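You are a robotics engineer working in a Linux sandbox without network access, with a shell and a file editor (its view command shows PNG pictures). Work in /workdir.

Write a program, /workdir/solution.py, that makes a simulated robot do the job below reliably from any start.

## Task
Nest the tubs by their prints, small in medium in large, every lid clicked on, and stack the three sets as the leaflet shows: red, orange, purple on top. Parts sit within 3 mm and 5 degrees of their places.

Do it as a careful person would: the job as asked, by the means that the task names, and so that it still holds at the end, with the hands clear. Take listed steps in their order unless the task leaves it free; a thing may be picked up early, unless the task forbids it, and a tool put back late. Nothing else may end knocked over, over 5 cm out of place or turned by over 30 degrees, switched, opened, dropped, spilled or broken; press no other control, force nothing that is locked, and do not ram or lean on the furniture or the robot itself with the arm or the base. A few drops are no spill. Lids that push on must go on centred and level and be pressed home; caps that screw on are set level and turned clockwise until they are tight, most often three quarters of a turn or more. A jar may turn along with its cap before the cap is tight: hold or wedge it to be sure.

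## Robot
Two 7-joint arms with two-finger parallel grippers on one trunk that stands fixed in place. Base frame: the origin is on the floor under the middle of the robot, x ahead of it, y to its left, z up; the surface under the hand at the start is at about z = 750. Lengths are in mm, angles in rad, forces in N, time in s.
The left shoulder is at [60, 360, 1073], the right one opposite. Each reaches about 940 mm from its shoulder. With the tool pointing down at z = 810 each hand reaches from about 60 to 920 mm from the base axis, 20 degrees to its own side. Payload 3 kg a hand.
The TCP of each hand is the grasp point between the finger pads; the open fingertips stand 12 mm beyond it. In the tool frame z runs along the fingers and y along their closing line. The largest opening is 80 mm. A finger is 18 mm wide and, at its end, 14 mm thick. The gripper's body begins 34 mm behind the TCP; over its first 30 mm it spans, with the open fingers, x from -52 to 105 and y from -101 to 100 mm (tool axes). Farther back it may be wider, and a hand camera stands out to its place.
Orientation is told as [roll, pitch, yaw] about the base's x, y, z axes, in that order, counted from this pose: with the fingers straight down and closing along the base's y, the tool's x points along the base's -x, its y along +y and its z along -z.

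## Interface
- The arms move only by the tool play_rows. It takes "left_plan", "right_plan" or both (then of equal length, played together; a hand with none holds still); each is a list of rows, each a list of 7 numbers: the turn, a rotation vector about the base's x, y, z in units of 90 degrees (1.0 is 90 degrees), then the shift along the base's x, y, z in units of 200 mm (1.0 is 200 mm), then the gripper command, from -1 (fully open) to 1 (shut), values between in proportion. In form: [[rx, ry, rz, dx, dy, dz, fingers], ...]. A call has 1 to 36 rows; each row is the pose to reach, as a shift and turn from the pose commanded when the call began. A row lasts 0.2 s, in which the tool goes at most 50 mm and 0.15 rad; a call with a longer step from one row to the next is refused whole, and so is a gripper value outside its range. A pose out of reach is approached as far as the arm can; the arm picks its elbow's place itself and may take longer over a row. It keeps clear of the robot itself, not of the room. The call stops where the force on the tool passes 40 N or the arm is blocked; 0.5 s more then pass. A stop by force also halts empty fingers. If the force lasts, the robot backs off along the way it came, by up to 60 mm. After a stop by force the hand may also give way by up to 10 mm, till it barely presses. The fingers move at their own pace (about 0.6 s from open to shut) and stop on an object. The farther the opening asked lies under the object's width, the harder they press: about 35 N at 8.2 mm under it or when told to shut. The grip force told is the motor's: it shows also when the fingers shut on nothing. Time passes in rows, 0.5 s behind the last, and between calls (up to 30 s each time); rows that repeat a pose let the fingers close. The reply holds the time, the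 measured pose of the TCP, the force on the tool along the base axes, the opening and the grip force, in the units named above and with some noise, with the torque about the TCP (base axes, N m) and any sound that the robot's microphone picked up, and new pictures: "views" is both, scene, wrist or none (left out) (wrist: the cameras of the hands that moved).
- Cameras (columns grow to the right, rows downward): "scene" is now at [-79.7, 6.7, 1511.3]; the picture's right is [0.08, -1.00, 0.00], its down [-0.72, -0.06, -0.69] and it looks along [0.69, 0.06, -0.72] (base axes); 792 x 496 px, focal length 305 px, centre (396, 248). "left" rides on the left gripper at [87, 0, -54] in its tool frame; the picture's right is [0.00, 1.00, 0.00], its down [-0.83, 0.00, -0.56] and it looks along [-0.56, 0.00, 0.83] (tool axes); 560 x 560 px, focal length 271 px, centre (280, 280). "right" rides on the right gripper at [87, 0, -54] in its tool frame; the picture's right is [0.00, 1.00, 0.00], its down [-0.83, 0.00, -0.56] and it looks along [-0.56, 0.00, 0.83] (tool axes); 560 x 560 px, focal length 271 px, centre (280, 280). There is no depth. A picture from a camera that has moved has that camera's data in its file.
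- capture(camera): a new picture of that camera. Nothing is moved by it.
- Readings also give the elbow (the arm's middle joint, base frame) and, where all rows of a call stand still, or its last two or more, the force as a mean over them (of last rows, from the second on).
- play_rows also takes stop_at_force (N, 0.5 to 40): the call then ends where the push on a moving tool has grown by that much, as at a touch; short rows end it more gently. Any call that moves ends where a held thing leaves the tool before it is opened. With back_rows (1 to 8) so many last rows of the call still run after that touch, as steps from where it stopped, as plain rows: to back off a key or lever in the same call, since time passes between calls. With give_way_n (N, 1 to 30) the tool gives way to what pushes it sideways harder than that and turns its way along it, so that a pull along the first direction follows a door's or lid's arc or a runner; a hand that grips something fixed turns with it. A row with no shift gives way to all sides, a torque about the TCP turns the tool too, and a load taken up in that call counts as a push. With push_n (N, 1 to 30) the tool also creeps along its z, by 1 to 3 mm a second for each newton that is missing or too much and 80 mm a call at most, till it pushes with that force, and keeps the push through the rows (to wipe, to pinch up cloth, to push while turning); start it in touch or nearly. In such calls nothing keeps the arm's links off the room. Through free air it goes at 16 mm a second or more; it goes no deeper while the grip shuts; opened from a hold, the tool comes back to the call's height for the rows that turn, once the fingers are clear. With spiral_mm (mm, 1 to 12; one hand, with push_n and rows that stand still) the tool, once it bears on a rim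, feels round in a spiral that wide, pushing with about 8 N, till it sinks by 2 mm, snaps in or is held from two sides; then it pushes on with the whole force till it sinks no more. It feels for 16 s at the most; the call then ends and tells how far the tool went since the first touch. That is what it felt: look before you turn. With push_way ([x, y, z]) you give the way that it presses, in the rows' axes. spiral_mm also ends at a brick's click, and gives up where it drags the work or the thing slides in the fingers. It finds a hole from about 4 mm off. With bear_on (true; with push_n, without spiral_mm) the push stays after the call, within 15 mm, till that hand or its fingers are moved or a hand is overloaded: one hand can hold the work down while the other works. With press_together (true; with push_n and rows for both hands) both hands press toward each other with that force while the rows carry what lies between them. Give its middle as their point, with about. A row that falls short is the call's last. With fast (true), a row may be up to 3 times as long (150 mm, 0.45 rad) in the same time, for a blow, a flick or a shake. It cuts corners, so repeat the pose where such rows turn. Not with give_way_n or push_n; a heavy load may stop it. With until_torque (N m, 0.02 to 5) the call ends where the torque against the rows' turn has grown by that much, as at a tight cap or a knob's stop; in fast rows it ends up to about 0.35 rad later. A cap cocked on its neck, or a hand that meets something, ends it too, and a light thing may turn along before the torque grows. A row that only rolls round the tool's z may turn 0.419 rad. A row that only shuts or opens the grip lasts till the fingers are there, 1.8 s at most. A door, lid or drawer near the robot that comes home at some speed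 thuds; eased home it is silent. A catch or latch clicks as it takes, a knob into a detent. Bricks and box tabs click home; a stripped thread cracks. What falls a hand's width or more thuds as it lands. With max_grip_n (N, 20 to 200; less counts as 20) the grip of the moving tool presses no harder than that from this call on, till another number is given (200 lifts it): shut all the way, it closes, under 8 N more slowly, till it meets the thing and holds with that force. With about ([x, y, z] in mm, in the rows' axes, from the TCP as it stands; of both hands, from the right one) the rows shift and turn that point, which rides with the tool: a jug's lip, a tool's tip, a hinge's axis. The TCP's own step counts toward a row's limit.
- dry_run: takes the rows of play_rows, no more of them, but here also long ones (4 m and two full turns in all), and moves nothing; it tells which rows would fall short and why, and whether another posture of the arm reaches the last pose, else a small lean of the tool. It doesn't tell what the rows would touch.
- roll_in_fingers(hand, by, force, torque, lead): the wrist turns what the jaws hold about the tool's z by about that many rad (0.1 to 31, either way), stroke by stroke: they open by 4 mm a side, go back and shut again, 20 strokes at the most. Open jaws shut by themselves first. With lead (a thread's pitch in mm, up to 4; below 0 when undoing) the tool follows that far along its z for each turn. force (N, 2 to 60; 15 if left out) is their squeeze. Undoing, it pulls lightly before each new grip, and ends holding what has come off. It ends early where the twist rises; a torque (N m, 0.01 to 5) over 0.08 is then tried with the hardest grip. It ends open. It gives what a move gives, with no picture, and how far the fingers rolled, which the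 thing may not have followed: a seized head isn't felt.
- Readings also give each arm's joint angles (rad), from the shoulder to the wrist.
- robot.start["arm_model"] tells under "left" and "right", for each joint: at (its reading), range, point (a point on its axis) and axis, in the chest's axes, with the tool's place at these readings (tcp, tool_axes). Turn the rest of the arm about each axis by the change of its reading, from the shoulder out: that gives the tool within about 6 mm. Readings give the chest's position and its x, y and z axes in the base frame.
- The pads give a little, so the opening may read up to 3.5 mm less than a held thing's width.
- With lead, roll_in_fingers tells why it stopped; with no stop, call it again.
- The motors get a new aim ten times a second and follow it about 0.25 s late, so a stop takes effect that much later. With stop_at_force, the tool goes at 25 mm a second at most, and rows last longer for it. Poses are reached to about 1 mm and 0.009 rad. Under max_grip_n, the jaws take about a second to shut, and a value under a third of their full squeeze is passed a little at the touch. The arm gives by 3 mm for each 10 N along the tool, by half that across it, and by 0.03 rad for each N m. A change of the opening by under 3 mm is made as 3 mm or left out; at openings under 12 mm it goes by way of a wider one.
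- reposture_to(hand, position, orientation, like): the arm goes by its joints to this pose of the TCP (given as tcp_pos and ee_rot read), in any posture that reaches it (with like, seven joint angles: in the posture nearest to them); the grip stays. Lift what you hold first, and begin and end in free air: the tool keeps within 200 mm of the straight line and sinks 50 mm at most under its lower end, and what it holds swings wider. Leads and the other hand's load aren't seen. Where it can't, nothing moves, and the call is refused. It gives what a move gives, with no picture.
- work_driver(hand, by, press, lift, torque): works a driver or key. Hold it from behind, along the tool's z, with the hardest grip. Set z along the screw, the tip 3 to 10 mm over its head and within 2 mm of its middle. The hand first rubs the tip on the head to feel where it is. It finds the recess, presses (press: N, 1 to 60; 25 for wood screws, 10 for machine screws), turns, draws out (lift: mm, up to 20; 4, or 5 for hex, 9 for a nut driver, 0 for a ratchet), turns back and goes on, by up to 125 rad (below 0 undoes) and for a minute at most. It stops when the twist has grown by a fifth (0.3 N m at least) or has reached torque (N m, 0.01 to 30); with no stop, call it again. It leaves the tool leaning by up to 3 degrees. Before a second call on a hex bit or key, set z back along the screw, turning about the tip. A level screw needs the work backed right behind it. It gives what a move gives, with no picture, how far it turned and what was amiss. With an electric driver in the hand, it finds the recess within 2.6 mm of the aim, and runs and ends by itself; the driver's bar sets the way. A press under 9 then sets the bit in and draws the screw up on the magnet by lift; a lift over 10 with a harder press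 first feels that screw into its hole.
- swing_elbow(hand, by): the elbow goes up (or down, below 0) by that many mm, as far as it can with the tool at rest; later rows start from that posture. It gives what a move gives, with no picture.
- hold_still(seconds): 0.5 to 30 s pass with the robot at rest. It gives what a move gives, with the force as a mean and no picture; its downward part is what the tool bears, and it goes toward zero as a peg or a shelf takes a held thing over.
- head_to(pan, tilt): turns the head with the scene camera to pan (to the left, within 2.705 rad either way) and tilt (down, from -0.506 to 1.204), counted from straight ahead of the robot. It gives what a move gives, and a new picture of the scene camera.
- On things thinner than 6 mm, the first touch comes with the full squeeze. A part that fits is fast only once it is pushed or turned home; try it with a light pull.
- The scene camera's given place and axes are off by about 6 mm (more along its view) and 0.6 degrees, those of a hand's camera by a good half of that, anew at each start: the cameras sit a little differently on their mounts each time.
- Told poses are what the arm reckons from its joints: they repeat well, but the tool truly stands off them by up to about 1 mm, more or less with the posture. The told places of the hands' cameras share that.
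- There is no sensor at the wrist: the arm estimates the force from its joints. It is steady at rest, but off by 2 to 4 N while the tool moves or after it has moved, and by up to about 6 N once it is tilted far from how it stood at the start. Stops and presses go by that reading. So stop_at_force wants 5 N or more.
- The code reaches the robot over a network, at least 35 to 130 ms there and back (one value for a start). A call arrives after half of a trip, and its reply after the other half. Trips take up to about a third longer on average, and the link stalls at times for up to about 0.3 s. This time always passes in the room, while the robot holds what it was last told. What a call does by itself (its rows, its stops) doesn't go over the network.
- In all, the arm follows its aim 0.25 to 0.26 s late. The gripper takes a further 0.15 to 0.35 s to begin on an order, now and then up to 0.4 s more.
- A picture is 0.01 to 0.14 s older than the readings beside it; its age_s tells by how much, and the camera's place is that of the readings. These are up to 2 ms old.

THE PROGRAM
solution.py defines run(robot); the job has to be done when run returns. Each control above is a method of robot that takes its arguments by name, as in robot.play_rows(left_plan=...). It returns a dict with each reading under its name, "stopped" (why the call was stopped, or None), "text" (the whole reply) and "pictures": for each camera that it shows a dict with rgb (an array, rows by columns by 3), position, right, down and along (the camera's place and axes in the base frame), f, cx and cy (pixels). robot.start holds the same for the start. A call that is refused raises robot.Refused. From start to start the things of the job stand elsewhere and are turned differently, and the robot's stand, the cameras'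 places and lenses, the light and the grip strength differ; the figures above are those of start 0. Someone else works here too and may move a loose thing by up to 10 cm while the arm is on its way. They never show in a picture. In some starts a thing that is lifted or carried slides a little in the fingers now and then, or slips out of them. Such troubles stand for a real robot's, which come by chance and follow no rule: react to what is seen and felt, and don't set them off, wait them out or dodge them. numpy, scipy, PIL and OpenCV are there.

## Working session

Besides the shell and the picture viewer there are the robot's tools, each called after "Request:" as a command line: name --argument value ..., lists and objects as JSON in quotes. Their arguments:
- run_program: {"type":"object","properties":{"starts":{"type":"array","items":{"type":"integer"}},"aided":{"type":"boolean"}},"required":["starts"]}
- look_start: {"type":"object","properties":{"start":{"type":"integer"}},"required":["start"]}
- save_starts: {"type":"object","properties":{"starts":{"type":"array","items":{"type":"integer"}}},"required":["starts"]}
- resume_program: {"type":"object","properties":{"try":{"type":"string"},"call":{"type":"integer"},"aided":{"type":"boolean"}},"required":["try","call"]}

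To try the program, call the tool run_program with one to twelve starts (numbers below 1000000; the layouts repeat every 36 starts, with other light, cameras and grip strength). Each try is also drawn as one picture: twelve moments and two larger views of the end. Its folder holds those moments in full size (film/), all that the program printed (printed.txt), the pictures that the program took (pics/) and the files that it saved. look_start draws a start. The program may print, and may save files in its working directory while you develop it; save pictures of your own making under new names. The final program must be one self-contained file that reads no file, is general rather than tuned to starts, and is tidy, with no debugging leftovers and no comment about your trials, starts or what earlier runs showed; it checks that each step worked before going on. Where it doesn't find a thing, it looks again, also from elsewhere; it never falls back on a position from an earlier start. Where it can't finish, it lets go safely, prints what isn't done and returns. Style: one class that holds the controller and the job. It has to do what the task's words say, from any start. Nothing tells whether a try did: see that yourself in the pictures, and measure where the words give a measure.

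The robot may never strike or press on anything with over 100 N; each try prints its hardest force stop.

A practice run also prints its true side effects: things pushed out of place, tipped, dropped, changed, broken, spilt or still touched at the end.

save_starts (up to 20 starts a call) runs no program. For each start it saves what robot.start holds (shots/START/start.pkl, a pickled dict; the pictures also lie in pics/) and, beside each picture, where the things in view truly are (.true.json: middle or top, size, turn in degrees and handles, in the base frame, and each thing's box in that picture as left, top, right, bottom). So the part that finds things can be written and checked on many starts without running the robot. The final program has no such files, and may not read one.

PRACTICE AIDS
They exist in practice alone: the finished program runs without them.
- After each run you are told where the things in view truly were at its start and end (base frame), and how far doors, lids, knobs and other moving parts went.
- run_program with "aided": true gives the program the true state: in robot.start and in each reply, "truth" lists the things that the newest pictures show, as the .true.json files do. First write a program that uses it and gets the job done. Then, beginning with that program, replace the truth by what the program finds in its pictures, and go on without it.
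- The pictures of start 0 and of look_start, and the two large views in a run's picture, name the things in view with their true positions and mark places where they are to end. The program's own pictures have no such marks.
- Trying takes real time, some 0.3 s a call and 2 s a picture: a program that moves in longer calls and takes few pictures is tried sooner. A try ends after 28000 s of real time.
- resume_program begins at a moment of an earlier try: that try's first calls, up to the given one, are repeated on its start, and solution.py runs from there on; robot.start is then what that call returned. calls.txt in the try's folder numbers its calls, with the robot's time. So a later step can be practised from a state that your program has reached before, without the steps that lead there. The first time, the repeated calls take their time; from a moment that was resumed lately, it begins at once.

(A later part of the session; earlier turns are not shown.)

```bash
cd /workdir && awk '/bring small purple lid/{p=1} p' runs/020_start13/log.txt | cut -c1-175 | sed 's/stopped in row.*/STOP/' | grep -v "find_stack\|still_held\|grasp_turn"
```

```text
bring small purple lid
  #555 t=698 r [750.6, -98.1, 1175.4] [0.0, -0.005, 0.002] F[2.2, 1.3, 0.3] w30.8 0.1 q[ 0.4   0.85 -0.1 ]   right hand out of reach, approached as far as the arm can: row 9 (
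  #556 t=700 r [482.7, 73.4, 1175.4] [-0.002, -0.005, 0.0] F[1.9, 1.1, -0.6] w30.8 0.1 q[0.76 0.13 0.04]  
  #557 capture pic135
     fit large purple tub from [405.26  73.84 884.07] -> [404.65  73.69 884.07] 1.0 ('TRUE', [406.0, 74.0], [882.0, 954.0], 1)
     fit small purple tub from [405.14  73.35 890.07] -> [405.04  73.44 890.07] 0.94 ('TRUE', [406.0, 74.0], [888.0, 935.0], 1)
  #558 t=702 r [403.5, 72.3, 1174.9] [-0.002, -0.005, 0.0] F[2.3, 0.0, -0.8] w30.8 0.1 q[ 0.8  -0.04  0.1 ]  
  #559 t=703 r [403.2, 73.2, 969.5] [-0.002, -0.004, 0.002] F[1.5, 1.5, -0.3] w30.8 0.1 q[0.79 0.14 0.12]  
  #560 capture pic136
     fit small purple lid from [403.2  73.2 952.5] -> [403.27  73.32 952.37] 1.0 
     hang [  0.07   0.12 -17.13]
set_down small purple lid
  #561 t=705 r [404.2, 73.8, 948.7] [0.0, -0.004, 0.002] F[2.1, 1.0, 1.4] w30.8 0.0 q[0.78 0.18 0.12]  STOP
press
  #562 t=706 r [403.4, 72.8, 947.6] [0.0, -0.004, 0.002] F[1.8, 0.6, 0.5] w30.9 0.0 q[0.78 0.17 0.12]  
  #563 t=707 r [404.3, 72.9, 945.9] [-0.002, -0.004, 0.002] F[0.8, 0.3, -0.3] w30.9 0.0 q[0.78 0.18 0.12]  
  #564 t=708 r [404.2, 73.9, 945.1] [0.0, -0.004, 0.002] F[0.5, 0.0, 2.5] w30.8 0.1 q[0.78 0.18 0.12]  
  #565 t=710 r [404.5, 74.5, 944.6] [0.0, -0.005, 0.002] F[0.2, -0.4, 5.5] w30.8 0.1 q[0.78 0.18 0.12]  
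  #566 t=711 r [404.0, 74.5, 944.1] [0.002, -0.007, 0.002] F[1.6, -0.9, 9.2] w30.9 0.1 q[0.78 0.18 0.12]  
  #567 t=712 r [404.4, 74.3, 943.9] [0.005, -0.005, -0.005] F[0.9, -0.7, 10.2] w30.8 0.1 q[0.78 0.18 0.12]  
  #568 t=713 r [404.6, 74.6, 943.5] [0.007, -0.006, -0.007] F[0.9, -1.6, 14.3] w30.9 0.0 q[0.78 0.18 0.12]  
  #569 t=714 r [404.7, 74.5, 942.8] [0.007, -0.007, -0.007] F[0.9, -1.1, 17.3] w30.9 0.1 q[0.78 0.19 0.12]   heard: snap
  #570 t=715 r [403.0, 73.2, 944.3] [0.002, 0.0, -0.007] F[2.0, -0.1, -0.3] w30.9 0.0 q[0.78 0.18 0.12]  
  press => True
  set_down => 0.5990654816512233
  bring => 0.5990654816512233
leave small purple lid 
  #571 t=716 r [403.1, 73.3, 945.2] [0.002, 0.002, -0.007] F[1.3, 0.0, -0.7] w30.9 0.0 q[0.78 0.18 0.12]  
  #572 t=718 r [403.1, 73.3, 945.2] [0.002, 0.002, -0.007] F[1.4, 0.0, -0.4] w20.9 0.0 q[0.78 0.18 0.12]  
  #573 t=719 r [403.9, 73.4, 967.3] [0.002, 0.002, -0.007] F[2.0, 0.3, -0.2] w20.9 0.1 q[0.78 0.14 0.12]  
  leave => True
true_up small purple lid 
inspect small purple lid 
  #574 t=720 r [403.5, 72.7, 1093.1] [0.002, 0.0, -0.007] F[2.2, -0.8, -0.5] w20.9 0.1 q[ 0.76 -0.    0.14]  
  #575 t=721 r [458.8, 73.3, 1093.1] [0.002, 0.004, -0.007] F[0.9, 1.0, 0.4] w20.9 0.1 q[0.72 0.11 0.11]  
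  #576 capture pic137
     fit large purple tub from [404.65  73.69 884.07] -> [405.24  74.11 883.86] 1.0 ('TRUE', [406.0, 74.0], [882.0, 954.0], 1)
     fit small purple lid from [403.67  73.74 926.36] -> [402.57  72.9  926.25] 1.0 
  inspect => True
SUM small purple lid right seen rest 0.6 clicked to seat [-3.2  -1.58  0.  ] to base [-3.71 -1.95] base z 752.9 t 720.9
  #577 t=722 r [401.9, 72.3, 1093.3] [0.002, 0.0, -0.007] F[2.2, 0.5, -0.4] w16.0 0.1 q[ 0.75 -0.01  0.15]  
  #578 t=723 r [402.4, 71.8, 978.1] [0.002, 0.002, -0.007] F[2.9, 1.0, -0.4] w16.0 0.0 q[0.75 0.12 0.15]  
  #579 t=725 r [402.1, 72.4, 950.1] [0.002, 0.002, -0.007] F[2.3, -0.2, 2.2] w16.0 0.1 q[0.75 0.17 0.15]  
  #580 t=727 r [402.5, 73.1, 943.8] [0.002, 0.002, -0.007] F[1.7, 0.3, 4.1] w16.0 0.0 q[0.75 0.18 0.15]  STOP
  #581 t=729 r [401.5, 72.8, 944.0] [0.002, 0.002, -0.007] F[2.0, 0.2, 3.3] w30.9 0.1 q[0.75 0.18 0.16]  
  #582 t=730 r [401.4, 72.8, 950.1] [0.002, 0.002, -0.007] F[2.1, 0.2, 0.8] w30.9 0.0 q[0.75 0.17 0.16]  
  #583 t=731 r [405.0, 74.3, 950.0] [0.002, 0.002, -0.007] F[0.7, 0.6, 0.4] w30.9 0.0 q[0.74 0.18 0.15]  
set_down small purple lid
  #584 t=733 r [405.3, 74.0, 943.9] [0.002, 0.002, -0.007] F[1.5, 0.0, 1.5] w30.9 0.1 q[0.74 0.19 0.15]  STOP
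  set_down => -0.10000000000002274
leave small purple lid 
  #585 t=734 r [405.4, 73.9, 944.8] [0.002, 0.002, -0.007] F[1.4, -0.8, 0.1] w30.9 0.1 q[0.74 0.19 0.15]  
  #586 t=735 r [405.4, 73.9, 944.8] [0.002, 0.002, -0.007] F[1.3, -0.9, 0.2] w20.1 0.1 q[0.74 0.19 0.15]  
  #587 t=736 r [405.3, 73.5, 967.7] [0.002, 0.002, -0.007] F[1.1, -0.1, -0.8] w20.1 0.0 q[0.74 0.15 0.16]  
  leave => True
inspect small purple lid 
  #588 t=737 r [404.5, 73.6, 1092.0] [0.002, 0.0, -0.007] F[3.4, -0.7, 0.4] w20.1 0.1 q[0.73 0.   0.17]  
  #589 t=738 r [460.2, 74.1, 1091.5] [0.0, 0.005, 0.001] F[1.7, 1.7, 0.9] w20.1 0.1 q[0.69 0.12 0.14]  
  #590 capture pic138
     fit large purple tub from [405.24  74.11 883.86] -> [405.44  74.45 883.86] 1.0 ('TRUE', [406.0, 75.0], [882.0, 954.0], 1)
     fit small purple lid from [405.5   74.33 926.36] -> [404.98  73.5  926.38] 1.0 
  inspect => True
SUM small purple lid right seen rest -0.1 clicked to seat [-0.96 -1.32  0.  ] to base [-1.47 -1.69] base z 752.9 t 738.4
  #591 t=740 r [404.6, 73.6, 1091.9] [0.0, 0.004, 0.001] F[1.4, 1.3, 1.2] w16.0 0.1 q[0.72 0.01 0.18]  
  #592 t=741 r [404.1, 73.7, 976.7] [0.0, 0.004, 0.001] F[1.3, -0.3, 2.1] w16.0 0.0 q[0.72 0.13 0.19]  
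  #593 t=743 r [404.7, 73.9, 949.2] [-0.002, 0.004, 0.001] F[1.0, -0.2, 0.2] w16.0 0.1 q[0.72 0.18 0.18]  
  #594 t=745 r [404.9, 74.0, 944.0] [0.0, 0.004, 0.001] F[1.9, -0.3, 1.5] w16.0 0.1 q[0.72 0.19 0.18]  STOP
  #595 t=746 r [404.9, 74.0, 944.2] [0.0, 0.002, 0.001] F[1.8, -0.4, 0.8] w31.1 0.0 q[0.72 0.19 0.18]  
  #596 t=748 r [405.0, 73.8, 950.6] [0.0, 0.003, 0.001] F[2.5, 0.7, -1.9] w31.1 0.1 q[0.71 0.18 0.19]  
  #597 t=748 r [406.2, 73.9, 950.5] [0.0, 0.003, 0.001] F[1.6, 0.4, -1.2] w31.1 0.0 q[0.71 0.18 0.19]  
set_down small purple lid
  #598 t=750 r [406.2, 74.5, 943.9] [0.0, 0.003, 0.001] F[0.8, -0.7, -0.2] w31.1 0.0 q[0.71 0.19 0.19]  STOP
  set_down => -0.3000000000000682
leave small purple lid 
  #599 t=751 r [406.2, 74.4, 944.8] [0.0, 0.003, 0.001] F[0.4, -0.9, -1.2] w31.1 0.1 q[0.71 0.19 0.19]  
  #600 t=752 r [406.2, 74.4, 944.8] [0.0, 0.003, 0.001] F[0.4, -1.0, -1.0] w21.1 0.0 q[0.71 0.19 0.19]  
  #601 t=754 r [405.8, 74.9, 967.2] [0.0, 0.003, 0.001] F[1.0, -1.8, -1.2] w21.1 0.1 q[0.71 0.15 0.19]  
  leave => True
inspect small purple lid 
  #602 t=755 r [405.3, 74.8, 1091.9] [0.0, 0.002, 0.001] F[2.4, 0.8, 0.9] w21.1 0.0 q[0.7  0.01 0.2 ]  
  #603 t=756 r [460.3, 74.8, 1091.7] [0.0, 0.003, 0.001] F[1.7, -0.8, 1.7] w21.1 0.1 q[0.66 0.12 0.17]  
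  #604 capture pic139
     fit large purple tub from [405.44  74.45 883.86] -> [406.23  74.23 884.08] 1.0 ('TRUE', [406.0, 75.0], [882.0, 954.0], 1)
     fit small purple lid from [406.99  74.28 926.58] -> [406.59  73.95 926.75] 1.0 
  inspect => True
SUM small purple lid right seen rest -0.3 clicked to seat [-0.12 -0.64  0.  ] to base [-0.63 -1.01] base z 753.1 t 756.1
  true_up => True
  add => None
add medium purple lid
pick medium purple lid
  #605 t=759 r [614.4, -249.6, 1092.0] [-0.001, -0.002, -1.312] F[1.0, 1.0, 0.0] w40.1 0.1 q[ 0.32  0.04 -0.13]  
  #606 t=760 r [615.0, -249.7, 871.8] [0.0, -0.003, -1.309] F[1.3, 1.5, -0.1] w40.1 0.1 q[ 0.34  0.35 -0.14]  
  #607 capture pic140
     fit medium purple lid from [ 614.92 -249.84  752.5 ] -> [ 613.71 -253.95  755.39] 0.97 
  #608 t=762 r [613.3, -253.7, 810.4] [0.0, -0.003, -1.309] F[1.4, 0.3, 2.6] w40.1 0.0 q[ 0.32  0.48 -0.12]  
  #609 t=763 r [613.3, -253.8, 786.9] [-0.002, -0.003, -1.309] F[0.9, 1.4, 1.7] w40.1 0.0 q[ 0.31  0.54 -0.11]  
  #610 capture pic141
     fit medium purple lid from [ 613.71 -253.95  755.39] -> [ 614.24 -253.6   755.39] 0.87 
  #611 t=764 r [613.4, -253.7, 778.1] [-0.002, -0.003, -1.309] F[1.0, 0.4, 0.7] w40.1 0.1 q[ 0.31  0.56 -0.11]  
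  #612 t=766 r [614.0, -253.7, 772.4] [-0.002, -0.003, -1.309] F[1.7, 0.5, -0.1] w40.1 0.1 q[ 0.31  0.58 -0.11]  STOP
  #613 t=768 r [614.1, -253.7, 772.5] [0.0, -0.003, -1.309] F[1.7, 0.7, -0.1] w55.3 0.0 q[ 0.31  0.58 -0.11]  
  #614 t=769 r [613.1, -253.8, 800.0] [-0.002, -0.003, -1.309] F[1.8, 0.8, -0.7] w55.3 0.0 q[ 0.32  0.51 -0.12]  
  #615 capture pic142
     fit medium purple lid from [ 613.1 -253.8  783. ] -> [ 613.45 -253.48  783.1 ] 0.91 
     hang [  0.35   0.32 -16.9 ]
  pick => None
bring medium purple lid
  #616 t=772 r [613.7, -253.4, 1187.5] [0.0, -0.003, -1.309] F[0.7, 1.1, -0.3] w55.1 0.0 q[ 0.35  0.   -0.16]  
  #617 t=774 r [486.0, 73.9, 1187.0] [-0.003, 0.0, 0.007] F[1.2, -0.3, 2.1] w55.3 0.0 q[0.64 0.15 0.17]  
  #618 capture pic143
     fit large purple tub from [406.23  74.23 884.08] -> [405.13  74.35 883.4 ] 1.0 ('TRUE', [406.0, 75.0], [882.0, 954.0], 1)
     fit medium purple tub from [405.79  73.7  886.4 ] -> [405.8   74.09 886.4 ] 1.0 ('TRUE', [407.0, 74.0], [885.0, 944.0], 1)
  #619 t=775 r [406.2, 73.7, 1186.4] [-0.002, -0.002, 0.002] F[3.2, 0.3, 1.1] w55.3 0.0 q[ 0.68 -0.03  0.22]  
  #620 t=777 r [405.3, 74.3, 979.8] [-0.002, 0.0, 0.002] F[2.1, -0.2, 0.8] w55.3 0.1 q[0.67 0.13 0.23]  
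  #621 capture pic144
     fit medium purple lid from [405.3  74.3 962.8] -> [405.75  74.61 962.39] 0.84 
     hang [  0.45   0.31 -17.41]
set_down medium purple lid
  #622 t=778 r [405.6, 74.0, 960.9] [0.0, 0.0, 0.002] F[-1.0, 0.3, 1.4] w55.3 0.1 q[0.67 0.16 0.23]  
  #623 t=780 r [405.4, 74.3, 956.8] [0.0, 0.0, 0.002] F[0.5, 0.0, 2.4] w55.1 0.1 q[0.67 0.17 0.23]  STOP
press
  #624 t=781 r [405.5, 74.5, 956.6] [0.0, 0.0, 0.002] F[0.3, -0.5, 5.6] w55.3 0.0 q[0.67 0.17 0.23]  
  #625 t=782 r [405.6, 74.5, 956.3] [0.0, -0.003, 0.002] F[0.9, -1.1, 9.4] w55.1 0.2 q[0.67 0.17 0.23]  
  #626 t=784 r [405.2, 73.9, 956.6] [0.003, -0.004, 0.002] F[1.2, 0.2, 10.6] w55.1 0.0 q[0.67 0.17 0.23]  
  #627 t=785 r [405.7, 74.1, 953.5] [0.002, -0.004, 0.003] F[0.8, 1.0, 11.5] w55.1 0.2 q[0.67 0.17 0.23]  
  #628 t=786 r [405.8, 74.6, 953.3] [0.003, -0.005, 0.002] F[0.9, -0.1, 15.9] w55.3 0.1 q[0.67 0.17 0.23]  
  #629 t=787 r [405.8, 74.8, 953.0] [0.006, -0.007, 0.002] F[0.8, -0.3, 17.5] w55.3 0.0 q[0.67 0.18 0.23]  
  #630 t=788 r [406.0, 75.1, 952.0] [0.006, -0.008, 0.002] F[0.7, -0.6, 19.7] w55.3 0.1 q[0.67 0.18 0.23]   heard: snap
  #631 t=790 r [404.5, 73.3, 952.9] [0.0, 0.0, 0.002] F[1.4, 1.6, 2.7] w55.3 0.1 q[0.67 0.17 0.23]  
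  press => True
  set_down => 0.5863726282951802
  bring => 0.5863726282951802
leave medium purple lid 
  #632 t=790 r [404.5, 73.3, 953.4] [-0.002, 0.0, 0.002] F[1.5, 1.0, 1.2] w55.3 0.0 q[0.67 0.17 0.23]  
  #633 t=791 r [405.0, 73.6, 953.6] [-0.002, 0.0, 0.002] F[1.2, 0.9, 1.5] w45.2 0.0 q[0.67 0.17 0.23]  
  #634 t=792 r [404.8, 73.7, 975.4] [-0.002, 0.0, 0.002] F[1.3, -1.1, -0.3] w45.2 0.0 q[0.67 0.14 0.24]  
  leave => True
true_up medium purple lid 
inspect medium purple lid 
  #635 t=794 r [405.0, 73.4, 1091.2] [0.0, 0.0, 0.002] F[1.1, 0.1, 0.4] w45.2 0.0 q[0.65 0.   0.25]  
  #636 t=795 r [459.8, 73.9, 1090.9] [-0.001, 0.003, 0.004] F[1.0, 0.7, -1.0] w45.2 0.0 q[0.62 0.12 0.22]  
  #637 capture pic145
     fit large purple tub from [405.13  74.35 883.4 ] -> [405.57  74.81 884.  ] 1.0 ('TRUE', [406.0, 75.0], [882.0, 954.0], 1)
     fit medium purple lid from [405.39  74.07 935.5 ] -> [405.08  73.03 934.68] 1.0 
  inspect => True
SUM medium purple lid right seen rest 0.6 clicked to seat [-1.13 -2.17  0.  ] to base [-1.63 -2.53] base z 753.0 t 794.6
  #638 t=796 r [404.9, 72.9, 1090.9] [-0.002, -0.002, 0.002] F[1.6, 0.1, 0.0] w40.1 0.1 q[0.65 0.   0.25]  
  #639 t=797 r [404.4, 72.6, 976.7] [-0.002, 0.002, 0.002] F[3.4, 0.0, 0.2] w40.1 0.1 q[0.65 0.13 0.26]  
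  #640 t=798 r [404.4, 72.7, 958.6] [-0.002, 0.0, 0.004] F[1.5, 0.7, 0.0] w40.1 0.0 q[0.65 0.16 0.26]  
  #641 t=800 r [405.2, 73.2, 952.9] [0.0, 0.0, 0.002] F[0.2, 0.1, 0.8] w40.1 0.2 q[0.65 0.17 0.25]  STOP
  #642 t=802 r [405.2, 73.2, 953.0] [0.0, 0.0, 0.004] F[0.2, 0.0, -0.2] w55.3 0.0 q[0.65 0.17 0.25]  
  #643 t=803 r [405.3, 73.1, 960.1] [0.0, 0.0, 0.002] F[-0.2, 0.6, -0.6] w55.3 0.1 q[0.65 0.16 0.26]  
  #644 t=804 r [405.9, 74.2, 959.7] [0.0, 0.0, 0.004] F[-0.4, -0.2, -0.1] w55.3 0.1 q[0.65 0.17 0.26]  
set_down medium purple lid
  #645 t=806 r [406.1, 75.2, 953.0] [0.0, 0.0, 0.002] F[0.0, 0.0, 1.9] w55.3 0.0 q[0.65 0.18 0.26]  STOP
  set_down => 1.1368683772161603e-13
leave medium purple lid 
  #646 t=807 r [406.2, 75.2, 953.6] [0.0, 0.0, 0.002] F[0.6, 0.4, 0.0] w55.3 0.1 q[0.65 0.18 0.26]  
  #647 t=808 r [406.2, 75.2, 953.7] [0.0, 0.0, 0.002] F[0.6, 0.4, 0.6] w45.2 0.1 q[0.65 0.18 0.26]  
  #648 t=810 r [405.8, 74.9, 976.1] [0.0, 0.0, 0.002] F[0.9, 1.9, -1.4] w45.2 0.0 q[0.64 0.14 0.26]  
  leave => True
inspect medium purple lid 
  #649 t=811 r [406.3, 75.1, 1091.8] [0.0, 0.0, 0.004] F[0.9, 1.0, -0.1] w45.2 0.1 q[0.63 0.01 0.27]  
  #650 t=812 r [460.6, 74.5, 1091.9] [-0.002, 0.003, -0.005] F[1.4, 1.2, -0.3] w45.2 0.3 q[0.6  0.12 0.24]  
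  #651 capture pic146
     fit large purple tub from [405.57  74.81 884.  ] -> [405.81  74.95 884.08] 1.0 ('TRUE', [406.0, 75.0], [882.0, 953.0], 1)
     fit medium purple lid from [406.34  75.33 935.58] -> [405.99  74.96 934.82] 1.0 
  inspect => True
SUM medium purple lid right seen rest 0.0 clicked to seat [-0.45 -0.37  0.  ] to base [-0.96 -0.74] base z 753.1 t 811.6
  true_up => True
  add => None
add large purple lid
pick large purple lid
  #652 t=813 r [528.7, -121.8, 1091.9] [0.004, 0.002, -0.002] F[2.0, -0.1, -0.7] w60.2 0.0 q[ 0.4  -0.08  0.07]  
  #653 t=815 r [528.5, -121.3, 872.6] [0.0, 0.002, -0.003] F[1.7, 1.6, 0.8] w60.2 0.0 q[0.4  0.26 0.07]  
  #654 capture pic147
     fit large purple lid from [ 528.26 -120.77  752.5 ] -> [ 523.8  -120.29  755.07] 1.0 ('TRUE', [524.0, -120.0], [755.0, 764.0], 0)
  #655 t=816 r [522.8, -120.9, 809.0] [0.0, 0.002, -0.003] F[0.6, -0.2, 1.1] w60.2 0.1 q[0.41 0.4  0.06]  
  #656 t=818 r [524.1, -120.2, 786.7] [0.0, 0.002, -0.003] F[1.9, 0.6, 0.3] w60.2 0.1 q[0.41 0.46 0.05]  
  #657 capture pic148
     fit large purple lid from [ 523.8  -120.29  755.07] -> [ 524.17 -120.07  755.07] 1.0 ('TRUE', [524.0, -120.0], [755.0, 764.0], 0)
  #658 t=819 r [524.2, -120.0, 778.4] [0.0, 0.002, -0.003] F[1.9, -1.0, 1.2] w60.2 0.0 q[0.42 0.48 0.05]  
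  #659 t=820 r [523.8, -120.4, 772.3] [0.0, 0.002, -0.003] F[1.8, -0.2, 1.2] w60.2 0.1 q[0.42 0.5  0.05]  STOP
  #660 t=822 r [523.8, -120.4, 772.3] [0.0, 0.002, -0.003] F[1.8, -0.3, 1.2] w75.3 0.0 q[0.42 0.5  0.05]  
  #661 t=823 r [524.0, -120.5, 800.4] [0.0, 0.002, -0.003] F[2.9, 1.0, -0.3] w75.3 0.0 q[0.41 0.43 0.06]  
  #662 capture pic149
     fit large purple lid from [ 524.  -120.5  783.4] -> [ 524.9  -120.67  782.8 ] 1.0 ('TRUE', [525.0, -121.0], [783.0, 792.0], 0)
     hang [  0.9   -0.17 -17.6 ]
  pick => None
bring large purple lid
  #663 t=826 r [523.2, -121.1, 1187.2] [0.0, 0.002, -0.003] F[1.3, 1.4, -0.4] w75.3 0.0 q[ 0.38 -0.13  0.09]  
  #664 t=828 r [485.8, 73.8, 1186.9] [0.0, 0.002, -0.003] F[2.0, 0.8, 1.5] w75.3 0.1 q[0.54 0.15 0.28]  
  #665 capture pic150
     fit large purple tub from [405.81  74.95 884.08] -> [406.01  74.42 883.37] 1.0 ('TRUE', [406.0, 75.0], [882.0, 953.0], 1)
  #666 t=830 r [406.3, 73.9, 1187.0] [0.0, 0.002, -0.003] F[0.9, 0.2, 0.7] w75.3 0.0 q[ 0.57 -0.03  0.32]  
  #667 t=831 r [407.2, 74.3, 980.0] [0.0, 0.002, -0.003] F[1.8, 1.6, 1.0] w75.3 0.2 q[0.58 0.14 0.33]  
  #668 capture pic151
     fit large purple lid from [407.2  74.3 963. ] -> [407.93  74.72 962.88] 0.87 ('TRUE', [408.0, 74.0], [963.0, 972.0], 0)
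     hang [  0.73   0.42 -17.12]
set_down large purple lid
  #669 t=833 r [404.7, 73.8, 969.9] [0.0, 0.002, -0.003] F[2.1, 0.9, 2.3] w75.3 0.1 q[0.58 0.15 0.33]  
  #670 t=835 r [405.0, 74.5, 966.9] [0.007, -0.003, -0.004] F[3.0, 1.0, 0.5] w75.1 0.0 q[0.58 0.15 0.33]  STOP
press
  #671 t=836 r [404.5, 73.9, 965.8] [0.005, -0.005, -0.003] F[3.0, 1.1, 2.2] w75.3 0.0 q[0.58 0.15 0.33]  
  #672 t=837 r [404.8, 74.3, 965.6] [0.004, 0.0, -0.003] F[1.9, 0.2, 5.6] w75.3 0.0 q[0.58 0.16 0.33]  
  #673 t=838 r [405.2, 74.7, 965.8] [0.002, 0.0, -0.003] F[1.8, -0.7, 9.1] w75.3 0.1 q[0.58 0.16 0.33]  
  #674 t=840 r [405.4, 74.7, 965.6] [0.002, -0.003, -0.004] F[1.5, -0.2, 12.5] w75.3 0.0 q[0.58 0.16 0.33]  
  #675 t=841 r [405.4, 74.5, 961.5] [0.004, -0.001, -0.004] F[2.6, 0.1, 10.9] w75.1 0.0 q[0.58 0.17 0.33]   heard: snap
  #676 t=842 r [404.6, 73.6, 962.0] [0.005, 0.002, -0.003] F[2.7, 0.6, 1.2] w75.3 0.1 q[0.58 0.16 0.33]  
  press => True
  set_down => 1.0068518490938914
  bring => 1.0068518490938914
leave large purple lid 
  #677 t=842 r [404.3, 73.4, 962.6] [0.003, 0.003, -0.003] F[2.2, -0.2, -0.2] w75.3 0.1 q[0.58 0.16 0.33]  
  #678 t=844 r [404.5, 73.4, 963.7] [0.003, 0.003, -0.003] F[1.9, -0.3, 0.3] w64.6 0.0 q[0.58 0.16 0.33]  
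  #679 t=845 r [404.6, 73.5, 985.7] [0.003, 0.003, -0.003] F[1.0, -0.3, 1.4] w64.6 0.1 q[0.57 0.12 0.33]  
  leave => True
true_up large purple lid 
inspect large purple lid 
  #680 t=846 r [404.5, 73.3, 1093.6] [0.003, 0.003, -0.003] F[1.2, 2.7, -1.2] w64.6 0.1 q[0.56 0.   0.34]  
  #681 t=847 r [460.1, 73.0, 1093.1] [-0.005, 0.005, 0.005] F[2.1, 0.4, 0.6] w64.6 0.0 q[0.53 0.12 0.3 ]  
  #682 capture pic152
     fit large purple lid from [405.33  74.02 943.87] -> [405.45  73.99 943.39] 0.97 ('TRUE', [405.0, 74.0], [942.0, 956.0], 1)
  inspect => True
SUM large purple lid right seen rest 1.0 clicked to seat [-1.15 -0.81  0.  ] to base [-1.66 -1.18] base z 752.4 t 846.9
  true_up => True
  add => None
  #683 t=850 r [399.4, -451.2, 1093.0] [-0.002, 0.002, 0.005] F[2.7, -0.3, 0.6] w64.6 0.0 q[ 0.1  -0.67 -0.32]  
  #684 t=851 r [399.0, -451.0, 1060.4] [-0.004, 0.002, 0.004] F[0.4, 0.0, 0.1] w64.6 0.1 q[ 0.1  -0.64 -0.34]  
```

```bash
cd /workdir && for t in "large orange tub" "large purple tub"; do awk -v t="$t" '$0 ~ "^add "t{p=1} p{print} /true_up =>/{if(p) exit}' runs/020_start13/log.txt | cut -c1-175 | sed 's/stopped in row.*/STOP/' | grep -v "find_stack\|still_held\|grasp_turn"; done; awk '/bring large red lid/{p=1} p{print} /true_up =>/{if(p) exit}' runs/020_start13/log.txt | cut -c1-175 | sed 's/stopped in row.*/STOP/' | grep -v "find_stack\|still_held\|grasp_turn"
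```

```text
add large orange tub
pick large orange tub
  #250 t=313 l [769.2, 655.5, 960.2] [0.0, 0.005, 0.784] F[-1.4, 0.4, -0.3] w65.1 0.2 q[-0.3   0.86 -0.16]  
  #251 t=315 l [769.1, 656.5, 929.9] [-0.002, 0.001, 0.783] F[-1.2, 0.0, 0.0] w65.1 0.0 q[-0.3   0.88 -0.16]  
  #252 capture pic68
     fit large orange tub from [769.14 656.13 752.5 ] -> [766.53 660.4  756.01] 1.0 ('TRUE', [766.0, 661.0], [755.0, 823.0], 0)
  #253 t=316 l [765.8, 661.1, 869.4] [-0.004, 0.001, 0.783] F[-1.2, 0.6, -0.2] w65.1 0.1 q[-0.31  0.95 -0.15]  
  #254 t=317 l [766.1, 659.9, 845.7] [-0.002, 0.001, 0.783] F[-0.3, 0.9, -0.8] w65.1 0.3 q[-0.31  0.98 -0.15]  
  #255 capture pic69
     fit large orange tub from [766.53 660.4  756.01] -> [766.53 660.22 756.01] 1.0 ('TRUE', [766.0, 661.0], [755.0, 823.0], 0)
  #256 t=319 l [766.7, 660.9, 821.1] [-0.002, 0.002, 0.782] F[-1.6, 1.6, -0.1] w65.1 0.0 q[-0.31  1.03 -0.14]  
  #257 t=321 l [766.7, 661.1, 821.0] [-0.002, 0.002, 0.782] F[-1.4, 1.6, -0.1] w77.9 0.0 q[-0.31  1.03 -0.14]  
  #258 capture pic70
  #259 t=322 l [766.5, 661.0, 848.9] [-0.002, 0.002, 0.784] F[-1.0, -0.4, -1.2] w77.9 0.0 q[-0.31  0.98 -0.15]  
  #260 capture pic71
     likeness large orange tub 0.5
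     hang [ -0.    -0.   -64.99]
  pick => None
bring large orange tub
  #261 t=324 l [766.8, 660.8, 1055.0] [-0.002, 0.001, 0.785] F[-1.5, -0.5, -0.5] w77.9 0.0 q[-0.32  0.84 -0.16]  
  #262 t=328 l [487.1, 76.5, 1054.6] [-0.002, 0.006, 0.0] F[-1.0, 0.1, -1.0] w77.9 0.2 q[ 0.3  -0.09  0.28]  
  #263 capture pic72
     fit large red lid from [406.98  74.87 810.73] -> [406.6   75.06 810.04] 1.0 ('TRUE', [407.0, 75.0], [811.0, 820.0], 0)
  #264 t=330 l [406.4, 75.4, 1055.3] [-0.002, 0.0, 0.002] F[-0.4, 1.0, -2.3] w77.9 0.1 q[ 0.35 -0.29  0.32]  
  #265 t=331 l [406.3, 74.7, 897.4] [0.0, 0.0, 0.0] F[-0.7, -0.2, -0.4] w77.9 0.0 q[0.33 0.02 0.36]  
  #266 capture pic73
     likeness large orange tub 0.42
     hang [ -0.    -0.   -64.99]
set_down large orange tub
  #267 t=332 l [407.3, 75.6, 889.3] [0.0, 0.0, 0.0] F[-1.2, 0.1, -1.3] w77.9 0.1 q[0.33 0.04 0.35]  
  #268 t=334 l [407.3, 75.2, 882.1] [0.002, 0.0, 0.0] F[-1.4, -0.4, 1.8] w77.9 0.0 q[0.33 0.07 0.35]  STOP
  set_down => 1.37771254977622
  bring => 1.37771254977622
leave large orange tub 
  #269 t=336 l [407.3, 75.2, 882.0] [0.002, 0.0, 0.0] F[-1.5, -0.3, 1.4] w67.8 0.0 q[0.33 0.07 0.35]  
  #270 t=337 l [407.3, 75.1, 904.2] [0.0, 0.0, 0.0] F[-1.1, 0.0, -1.2] w67.8 0.1 q[0.33 0.   0.36]  
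  leave => True
true_up large orange tub 
inspect large orange tub 
  #271 t=338 l [406.9, 75.6, 1023.4] [-0.002, 0.0, 0.002] F[-2.1, -1.1, -1.4] w67.8 0.0 q[ 0.34 -0.25  0.34]  
  #272 t=340 l [460.8, 75.5, 1023.7] [0.0, 0.0, 0.002] F[-1.6, 0.1, -0.1] w67.8 0.0 q[ 0.3  -0.12  0.31]  
  #273 capture pic74
     fit large red lid from [406.57  75.08 810.73] -> [406.42  74.81 810.92] 0.97 ('TRUE', [407.0, 75.0], [811.0, 820.0], 0)
     fit large orange tub from [407.18  74.93 815.73] -> [406.63  74.99 817.83] 1.0 ('TRUE', [407.0, 75.0], [816.0, 886.0], 1)
  inspect => True
SUM large orange tub left seen rest 1.4  to seat [ 0.31 -0.17  0.  ] to base [ 0.04 -0.45] base z 750.2 t 339.7
  true_up => True
add large purple tub
pick large purple tub
  #446 t=562 l [461.1, 75.3, 1059.8] [-0.005, -0.002, -0.002] F[-0.4, -0.4, -2.0] w64.4 0.2 q[ 0.21 -0.17  0.39]  
  #447 t=565 l [399.3, 451.0, 1059.1] [-0.012, -0.002, -0.005] F[-0.5, -1.0, -1.2] w64.4 0.0 q[-0.09 -0.61 -0.17]  
  #448 t=568 r [738.8, -240.0, 1060.6] [-0.004, -0.002, -1.044] F[1.2, 1.0, 0.2] w63.9 0.0 q[ 0.51  0.49 -0.43]  
  #449 t=570 r [739.6, -237.9, 930.0] [-0.004, -0.002, -1.044] F[2.4, 0.7, 1.0] w63.9 0.0 q[ 0.49  0.61 -0.38]  
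  #450 capture pic109
     fit large purple tub from [ 739.78 -238.49  752.5 ] -> [ 737.52 -243.    755.46] 1.0 ('TRUE', [738.0, -243.0], [755.0, 823.0], 0)
  #451 t=571 r [737.5, -242.6, 869.1] [-0.002, -0.002, -1.044] F[0.7, 1.7, 0.5] w63.9 0.0 q[ 0.47  0.7  -0.35]  
  #452 t=572 r [737.1, -243.3, 845.5] [-0.004, -0.002, -1.044] F[1.9, 0.6, 0.1] w63.9 0.0 q[ 0.46  0.73 -0.34]  
  #453 capture pic110
     fit large purple tub from [ 737.52 -243.    755.46] -> [ 737.68 -242.94  755.46] 0.87 ('TRUE', [738.0, -243.0], [755.0, 823.0], 0)
  #454 t=574 r [737.8, -242.1, 821.1] [-0.002, -0.002, -1.044] F[2.4, 1.9, 0.5] w63.9 0.0 q[ 0.45  0.78 -0.32]  
  #455 t=576 r [737.8, -242.1, 820.7] [-0.004, -0.002, -1.044] F[2.1, 1.2, 0.3] w77.9 0.0 q[ 0.45  0.78 -0.32]  
  #456 capture pic111
  #457 t=577 r [737.3, -243.0, 848.2] [-0.004, -0.002, -1.044] F[0.4, 1.2, -0.1] w77.9 0.1 q[ 0.46  0.73 -0.33]  
  #458 capture pic112
     likeness large purple tub 0.72
     hang [ -0.    -0.   -65.24]
  pick => None
bring large purple tub
  #459 t=579 r [737.6, -243.0, 1122.7] [-0.004, -0.002, -1.044] F[0.0, -0.4, -0.2] w77.9 0.1 q[ 0.47  0.46 -0.39]  
  #460 t=581 r [484.2, 73.7, 1122.0] [-0.007, -0.002, 0.0] F[2.0, 0.3, -1.7] w77.9 0.0 q[ 0.84  0.15 -0.04]  
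  #461 capture pic113
     fit large orange lid from [405.03  73.69 878.08] -> [404.84  73.56 875.82] 1.0 ('TRUE', [405.0, 74.0], [877.0, 887.0], 0)
  #462 t=582 r [404.8, 74.4, 1122.3] [-0.004, -0.004, -0.003] F[1.0, 1.9, -0.4] w77.9 0.0 q[ 0.89 -0.01  0.02]  
  #463 t=584 r [405.2, 73.5, 964.8] [-0.003, 0.0, -0.004] F[2.0, 1.2, -1.1] w77.9 0.0 q[ 0.97  0.15 -0.08]  
  #464 capture pic114
     likeness large purple tub 0.58
     hang [ -0.    -0.   -65.24]
set_down large purple tub
  #465 t=585 r [405.0, 75.2, 957.1] [-0.003, 0.0, -0.002] F[1.7, 1.7, -0.2] w77.9 0.1 q[ 0.97  0.17 -0.07]  
  #466 t=587 r [405.5, 74.6, 949.4] [-0.003, -0.002, -0.002] F[2.2, -0.6, 1.9] w77.9 0.0 q[ 0.97  0.18 -0.07]  STOP
  set_down => 1.0798635554018574
  bring => 1.0798635554018574
leave large purple tub 
  #467 t=588 r [405.5, 74.6, 949.4] [-0.003, 0.0, -0.002] F[2.5, -0.1, 1.4] w67.8 0.1 q[ 0.97  0.18 -0.07]  
  #468 t=590 r [405.2, 74.2, 971.6] [-0.003, -0.002, -0.002] F[1.9, 1.0, -0.7] w67.8 0.0 q[ 0.97  0.14 -0.07]  
  leave => True
true_up large purple tub 
inspect large purple tub 
  #469 t=591 r [405.7, 74.3, 1091.2] [-0.003, -0.002, -0.004] F[2.1, -0.1, -1.8] w67.8 0.0 q[ 0.95  0.01 -0.05]  
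  #470 t=592 r [459.9, 72.5, 1091.5] [0.003, 0.003, -0.002] F[1.4, -1.5, 1.0] w67.8 0.1 q[ 0.9   0.11 -0.08]  
  #471 capture pic115
     fit large orange lid from [404.78  73.54 878.08] -> [405.07  73.48 876.77] 0.93 ('TRUE', [405.0, 74.0], [877.0, 887.0], 0)
     fit large purple tub from [405.63  74.52 883.08] -> [405.31  73.79 883.94] 1.0 ('TRUE', [406.0, 74.0], [883.0, 952.0], 0)
  inspect => True
SUM large purple tub right seen rest 1.1  to seat [-0.23 -0.19  0.  ] to base [-1.02 -0.73] base z 752.1 t 591.8
  true_up => True
bring large red lid
  #232 t=289 l [728.1, 380.2, 1053.0] [-0.007, 0.002, 1.304] F[-0.2, 0.3, -0.7] w75.1 0.1 q[ 0.04  0.38 -0.08]  
  #233 t=292 l [487.9, 76.3, 1053.6] [-0.004, 0.005, -0.003] F[-0.6, 0.7, -0.9] w75.1 0.0 q[ 0.34 -0.08  0.24]  
  #234 capture pic65
     fit large red tub from [407.76  75.5  750.26] -> [407.53  75.43 750.23] 1.0 ('TRUE', [408.0, 76.0], [750.0, 818.0], 0)
  #235 t=294 l [407.7, 74.8, 1053.3] [-0.003, 0.002, -0.001] F[-1.3, 0.4, -0.4] w75.1 0.0 q[ 0.39 -0.28  0.29]  
  #236 t=296 l [407.5, 74.8, 847.5] [0.0, 0.0, -0.004] F[-0.8, 0.3, -0.1] w75.1 0.0 q[0.37 0.16 0.3 ]  
  #237 capture pic66
     fit large red lid from [407.5  74.8 830.5] -> [407.05  75.12 829.38] 1.0 ('TRUE', [407.0, 75.0], [829.0, 839.0], 0)
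     hang [ -0.45   0.32 -18.12]
set_down large red lid
  #238 t=298 l [408.0, 75.2, 838.4] [0.0, 0.0, -0.002] F[0.2, 0.0, -0.2] w75.1 0.1 q[0.38 0.19 0.28]  
  #239 t=299 l [408.1, 74.9, 832.6] [-0.002, 0.0, -0.004] F[-1.6, 1.5, 0.6] w75.1 0.0 q[0.38 0.21 0.28]  STOP
press
  #240 t=300 l [408.4, 74.9, 832.5] [-0.002, -0.002, -0.002] F[-1.9, 2.1, 4.9] w75.1 0.1 q[0.38 0.21 0.28]  
  #241 t=302 l [408.3, 74.8, 832.3] [0.0, -0.003, -0.002] F[-1.1, 3.2, 9.9] w75.1 0.0 q[0.39 0.21 0.27]  
  #242 t=303 l [407.6, 75.3, 828.2] [0.0, -0.002, -0.002] F[-1.9, 1.9, 6.0] w75.1 0.1 q[0.39 0.22 0.27]   heard: snap
  #243 t=303 l [407.6, 75.2, 828.3] [0.002, 0.0, -0.002] F[-1.8, 1.4, 0.4] w75.1 0.1 q[0.39 0.22 0.27]  
  press => True
  set_down => -0.551890860266667
  bring => -0.551890860266667
leave large red lid 
  #244 t=304 l [407.3, 75.5, 829.5] [0.0, 0.0, -0.004] F[-1.1, 1.0, -1.6] w75.1 0.1 q[0.39 0.22 0.27]  
  #245 t=306 l [407.3, 75.6, 829.6] [0.0, 0.0, -0.004] F[-1.6, 0.7, -0.7] w65.1 0.1 q[0.39 0.22 0.27]  
  #246 t=307 l [407.1, 75.6, 851.8] [0.0, 0.0, -0.004] F[-0.3, 0.2, -1.4] w65.1 0.0 q[0.37 0.15 0.3 ]  
  leave => True
true_up large red lid 
inspect large red lid 
  #247 t=308 l [406.9, 75.8, 960.0] [-0.003, 0.0, -0.002] F[-0.4, -0.3, -1.9] w65.1 0.2 q[ 0.36 -0.13  0.33]  
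  #248 t=309 l [462.8, 76.1, 959.4] [0.0, 0.004, -0.002] F[-2.1, -0.9, 0.4] w65.1 0.0 q[ 0.32 -0.    0.29]  
  #249 capture pic67
     fit large red lid from [407.15  75.52 810.73] -> [407.07  74.85 810.28] 1.0 ('TRUE', [407.0, 75.0], [811.0, 820.0], 0)
  inspect => True
SUM large red lid left seen rest -0.6 clicked to seat [-0.55 -0.56  0.  ] to base [-0.55 -0.56] base z 750.2 t 308.9
  true_up => True
```

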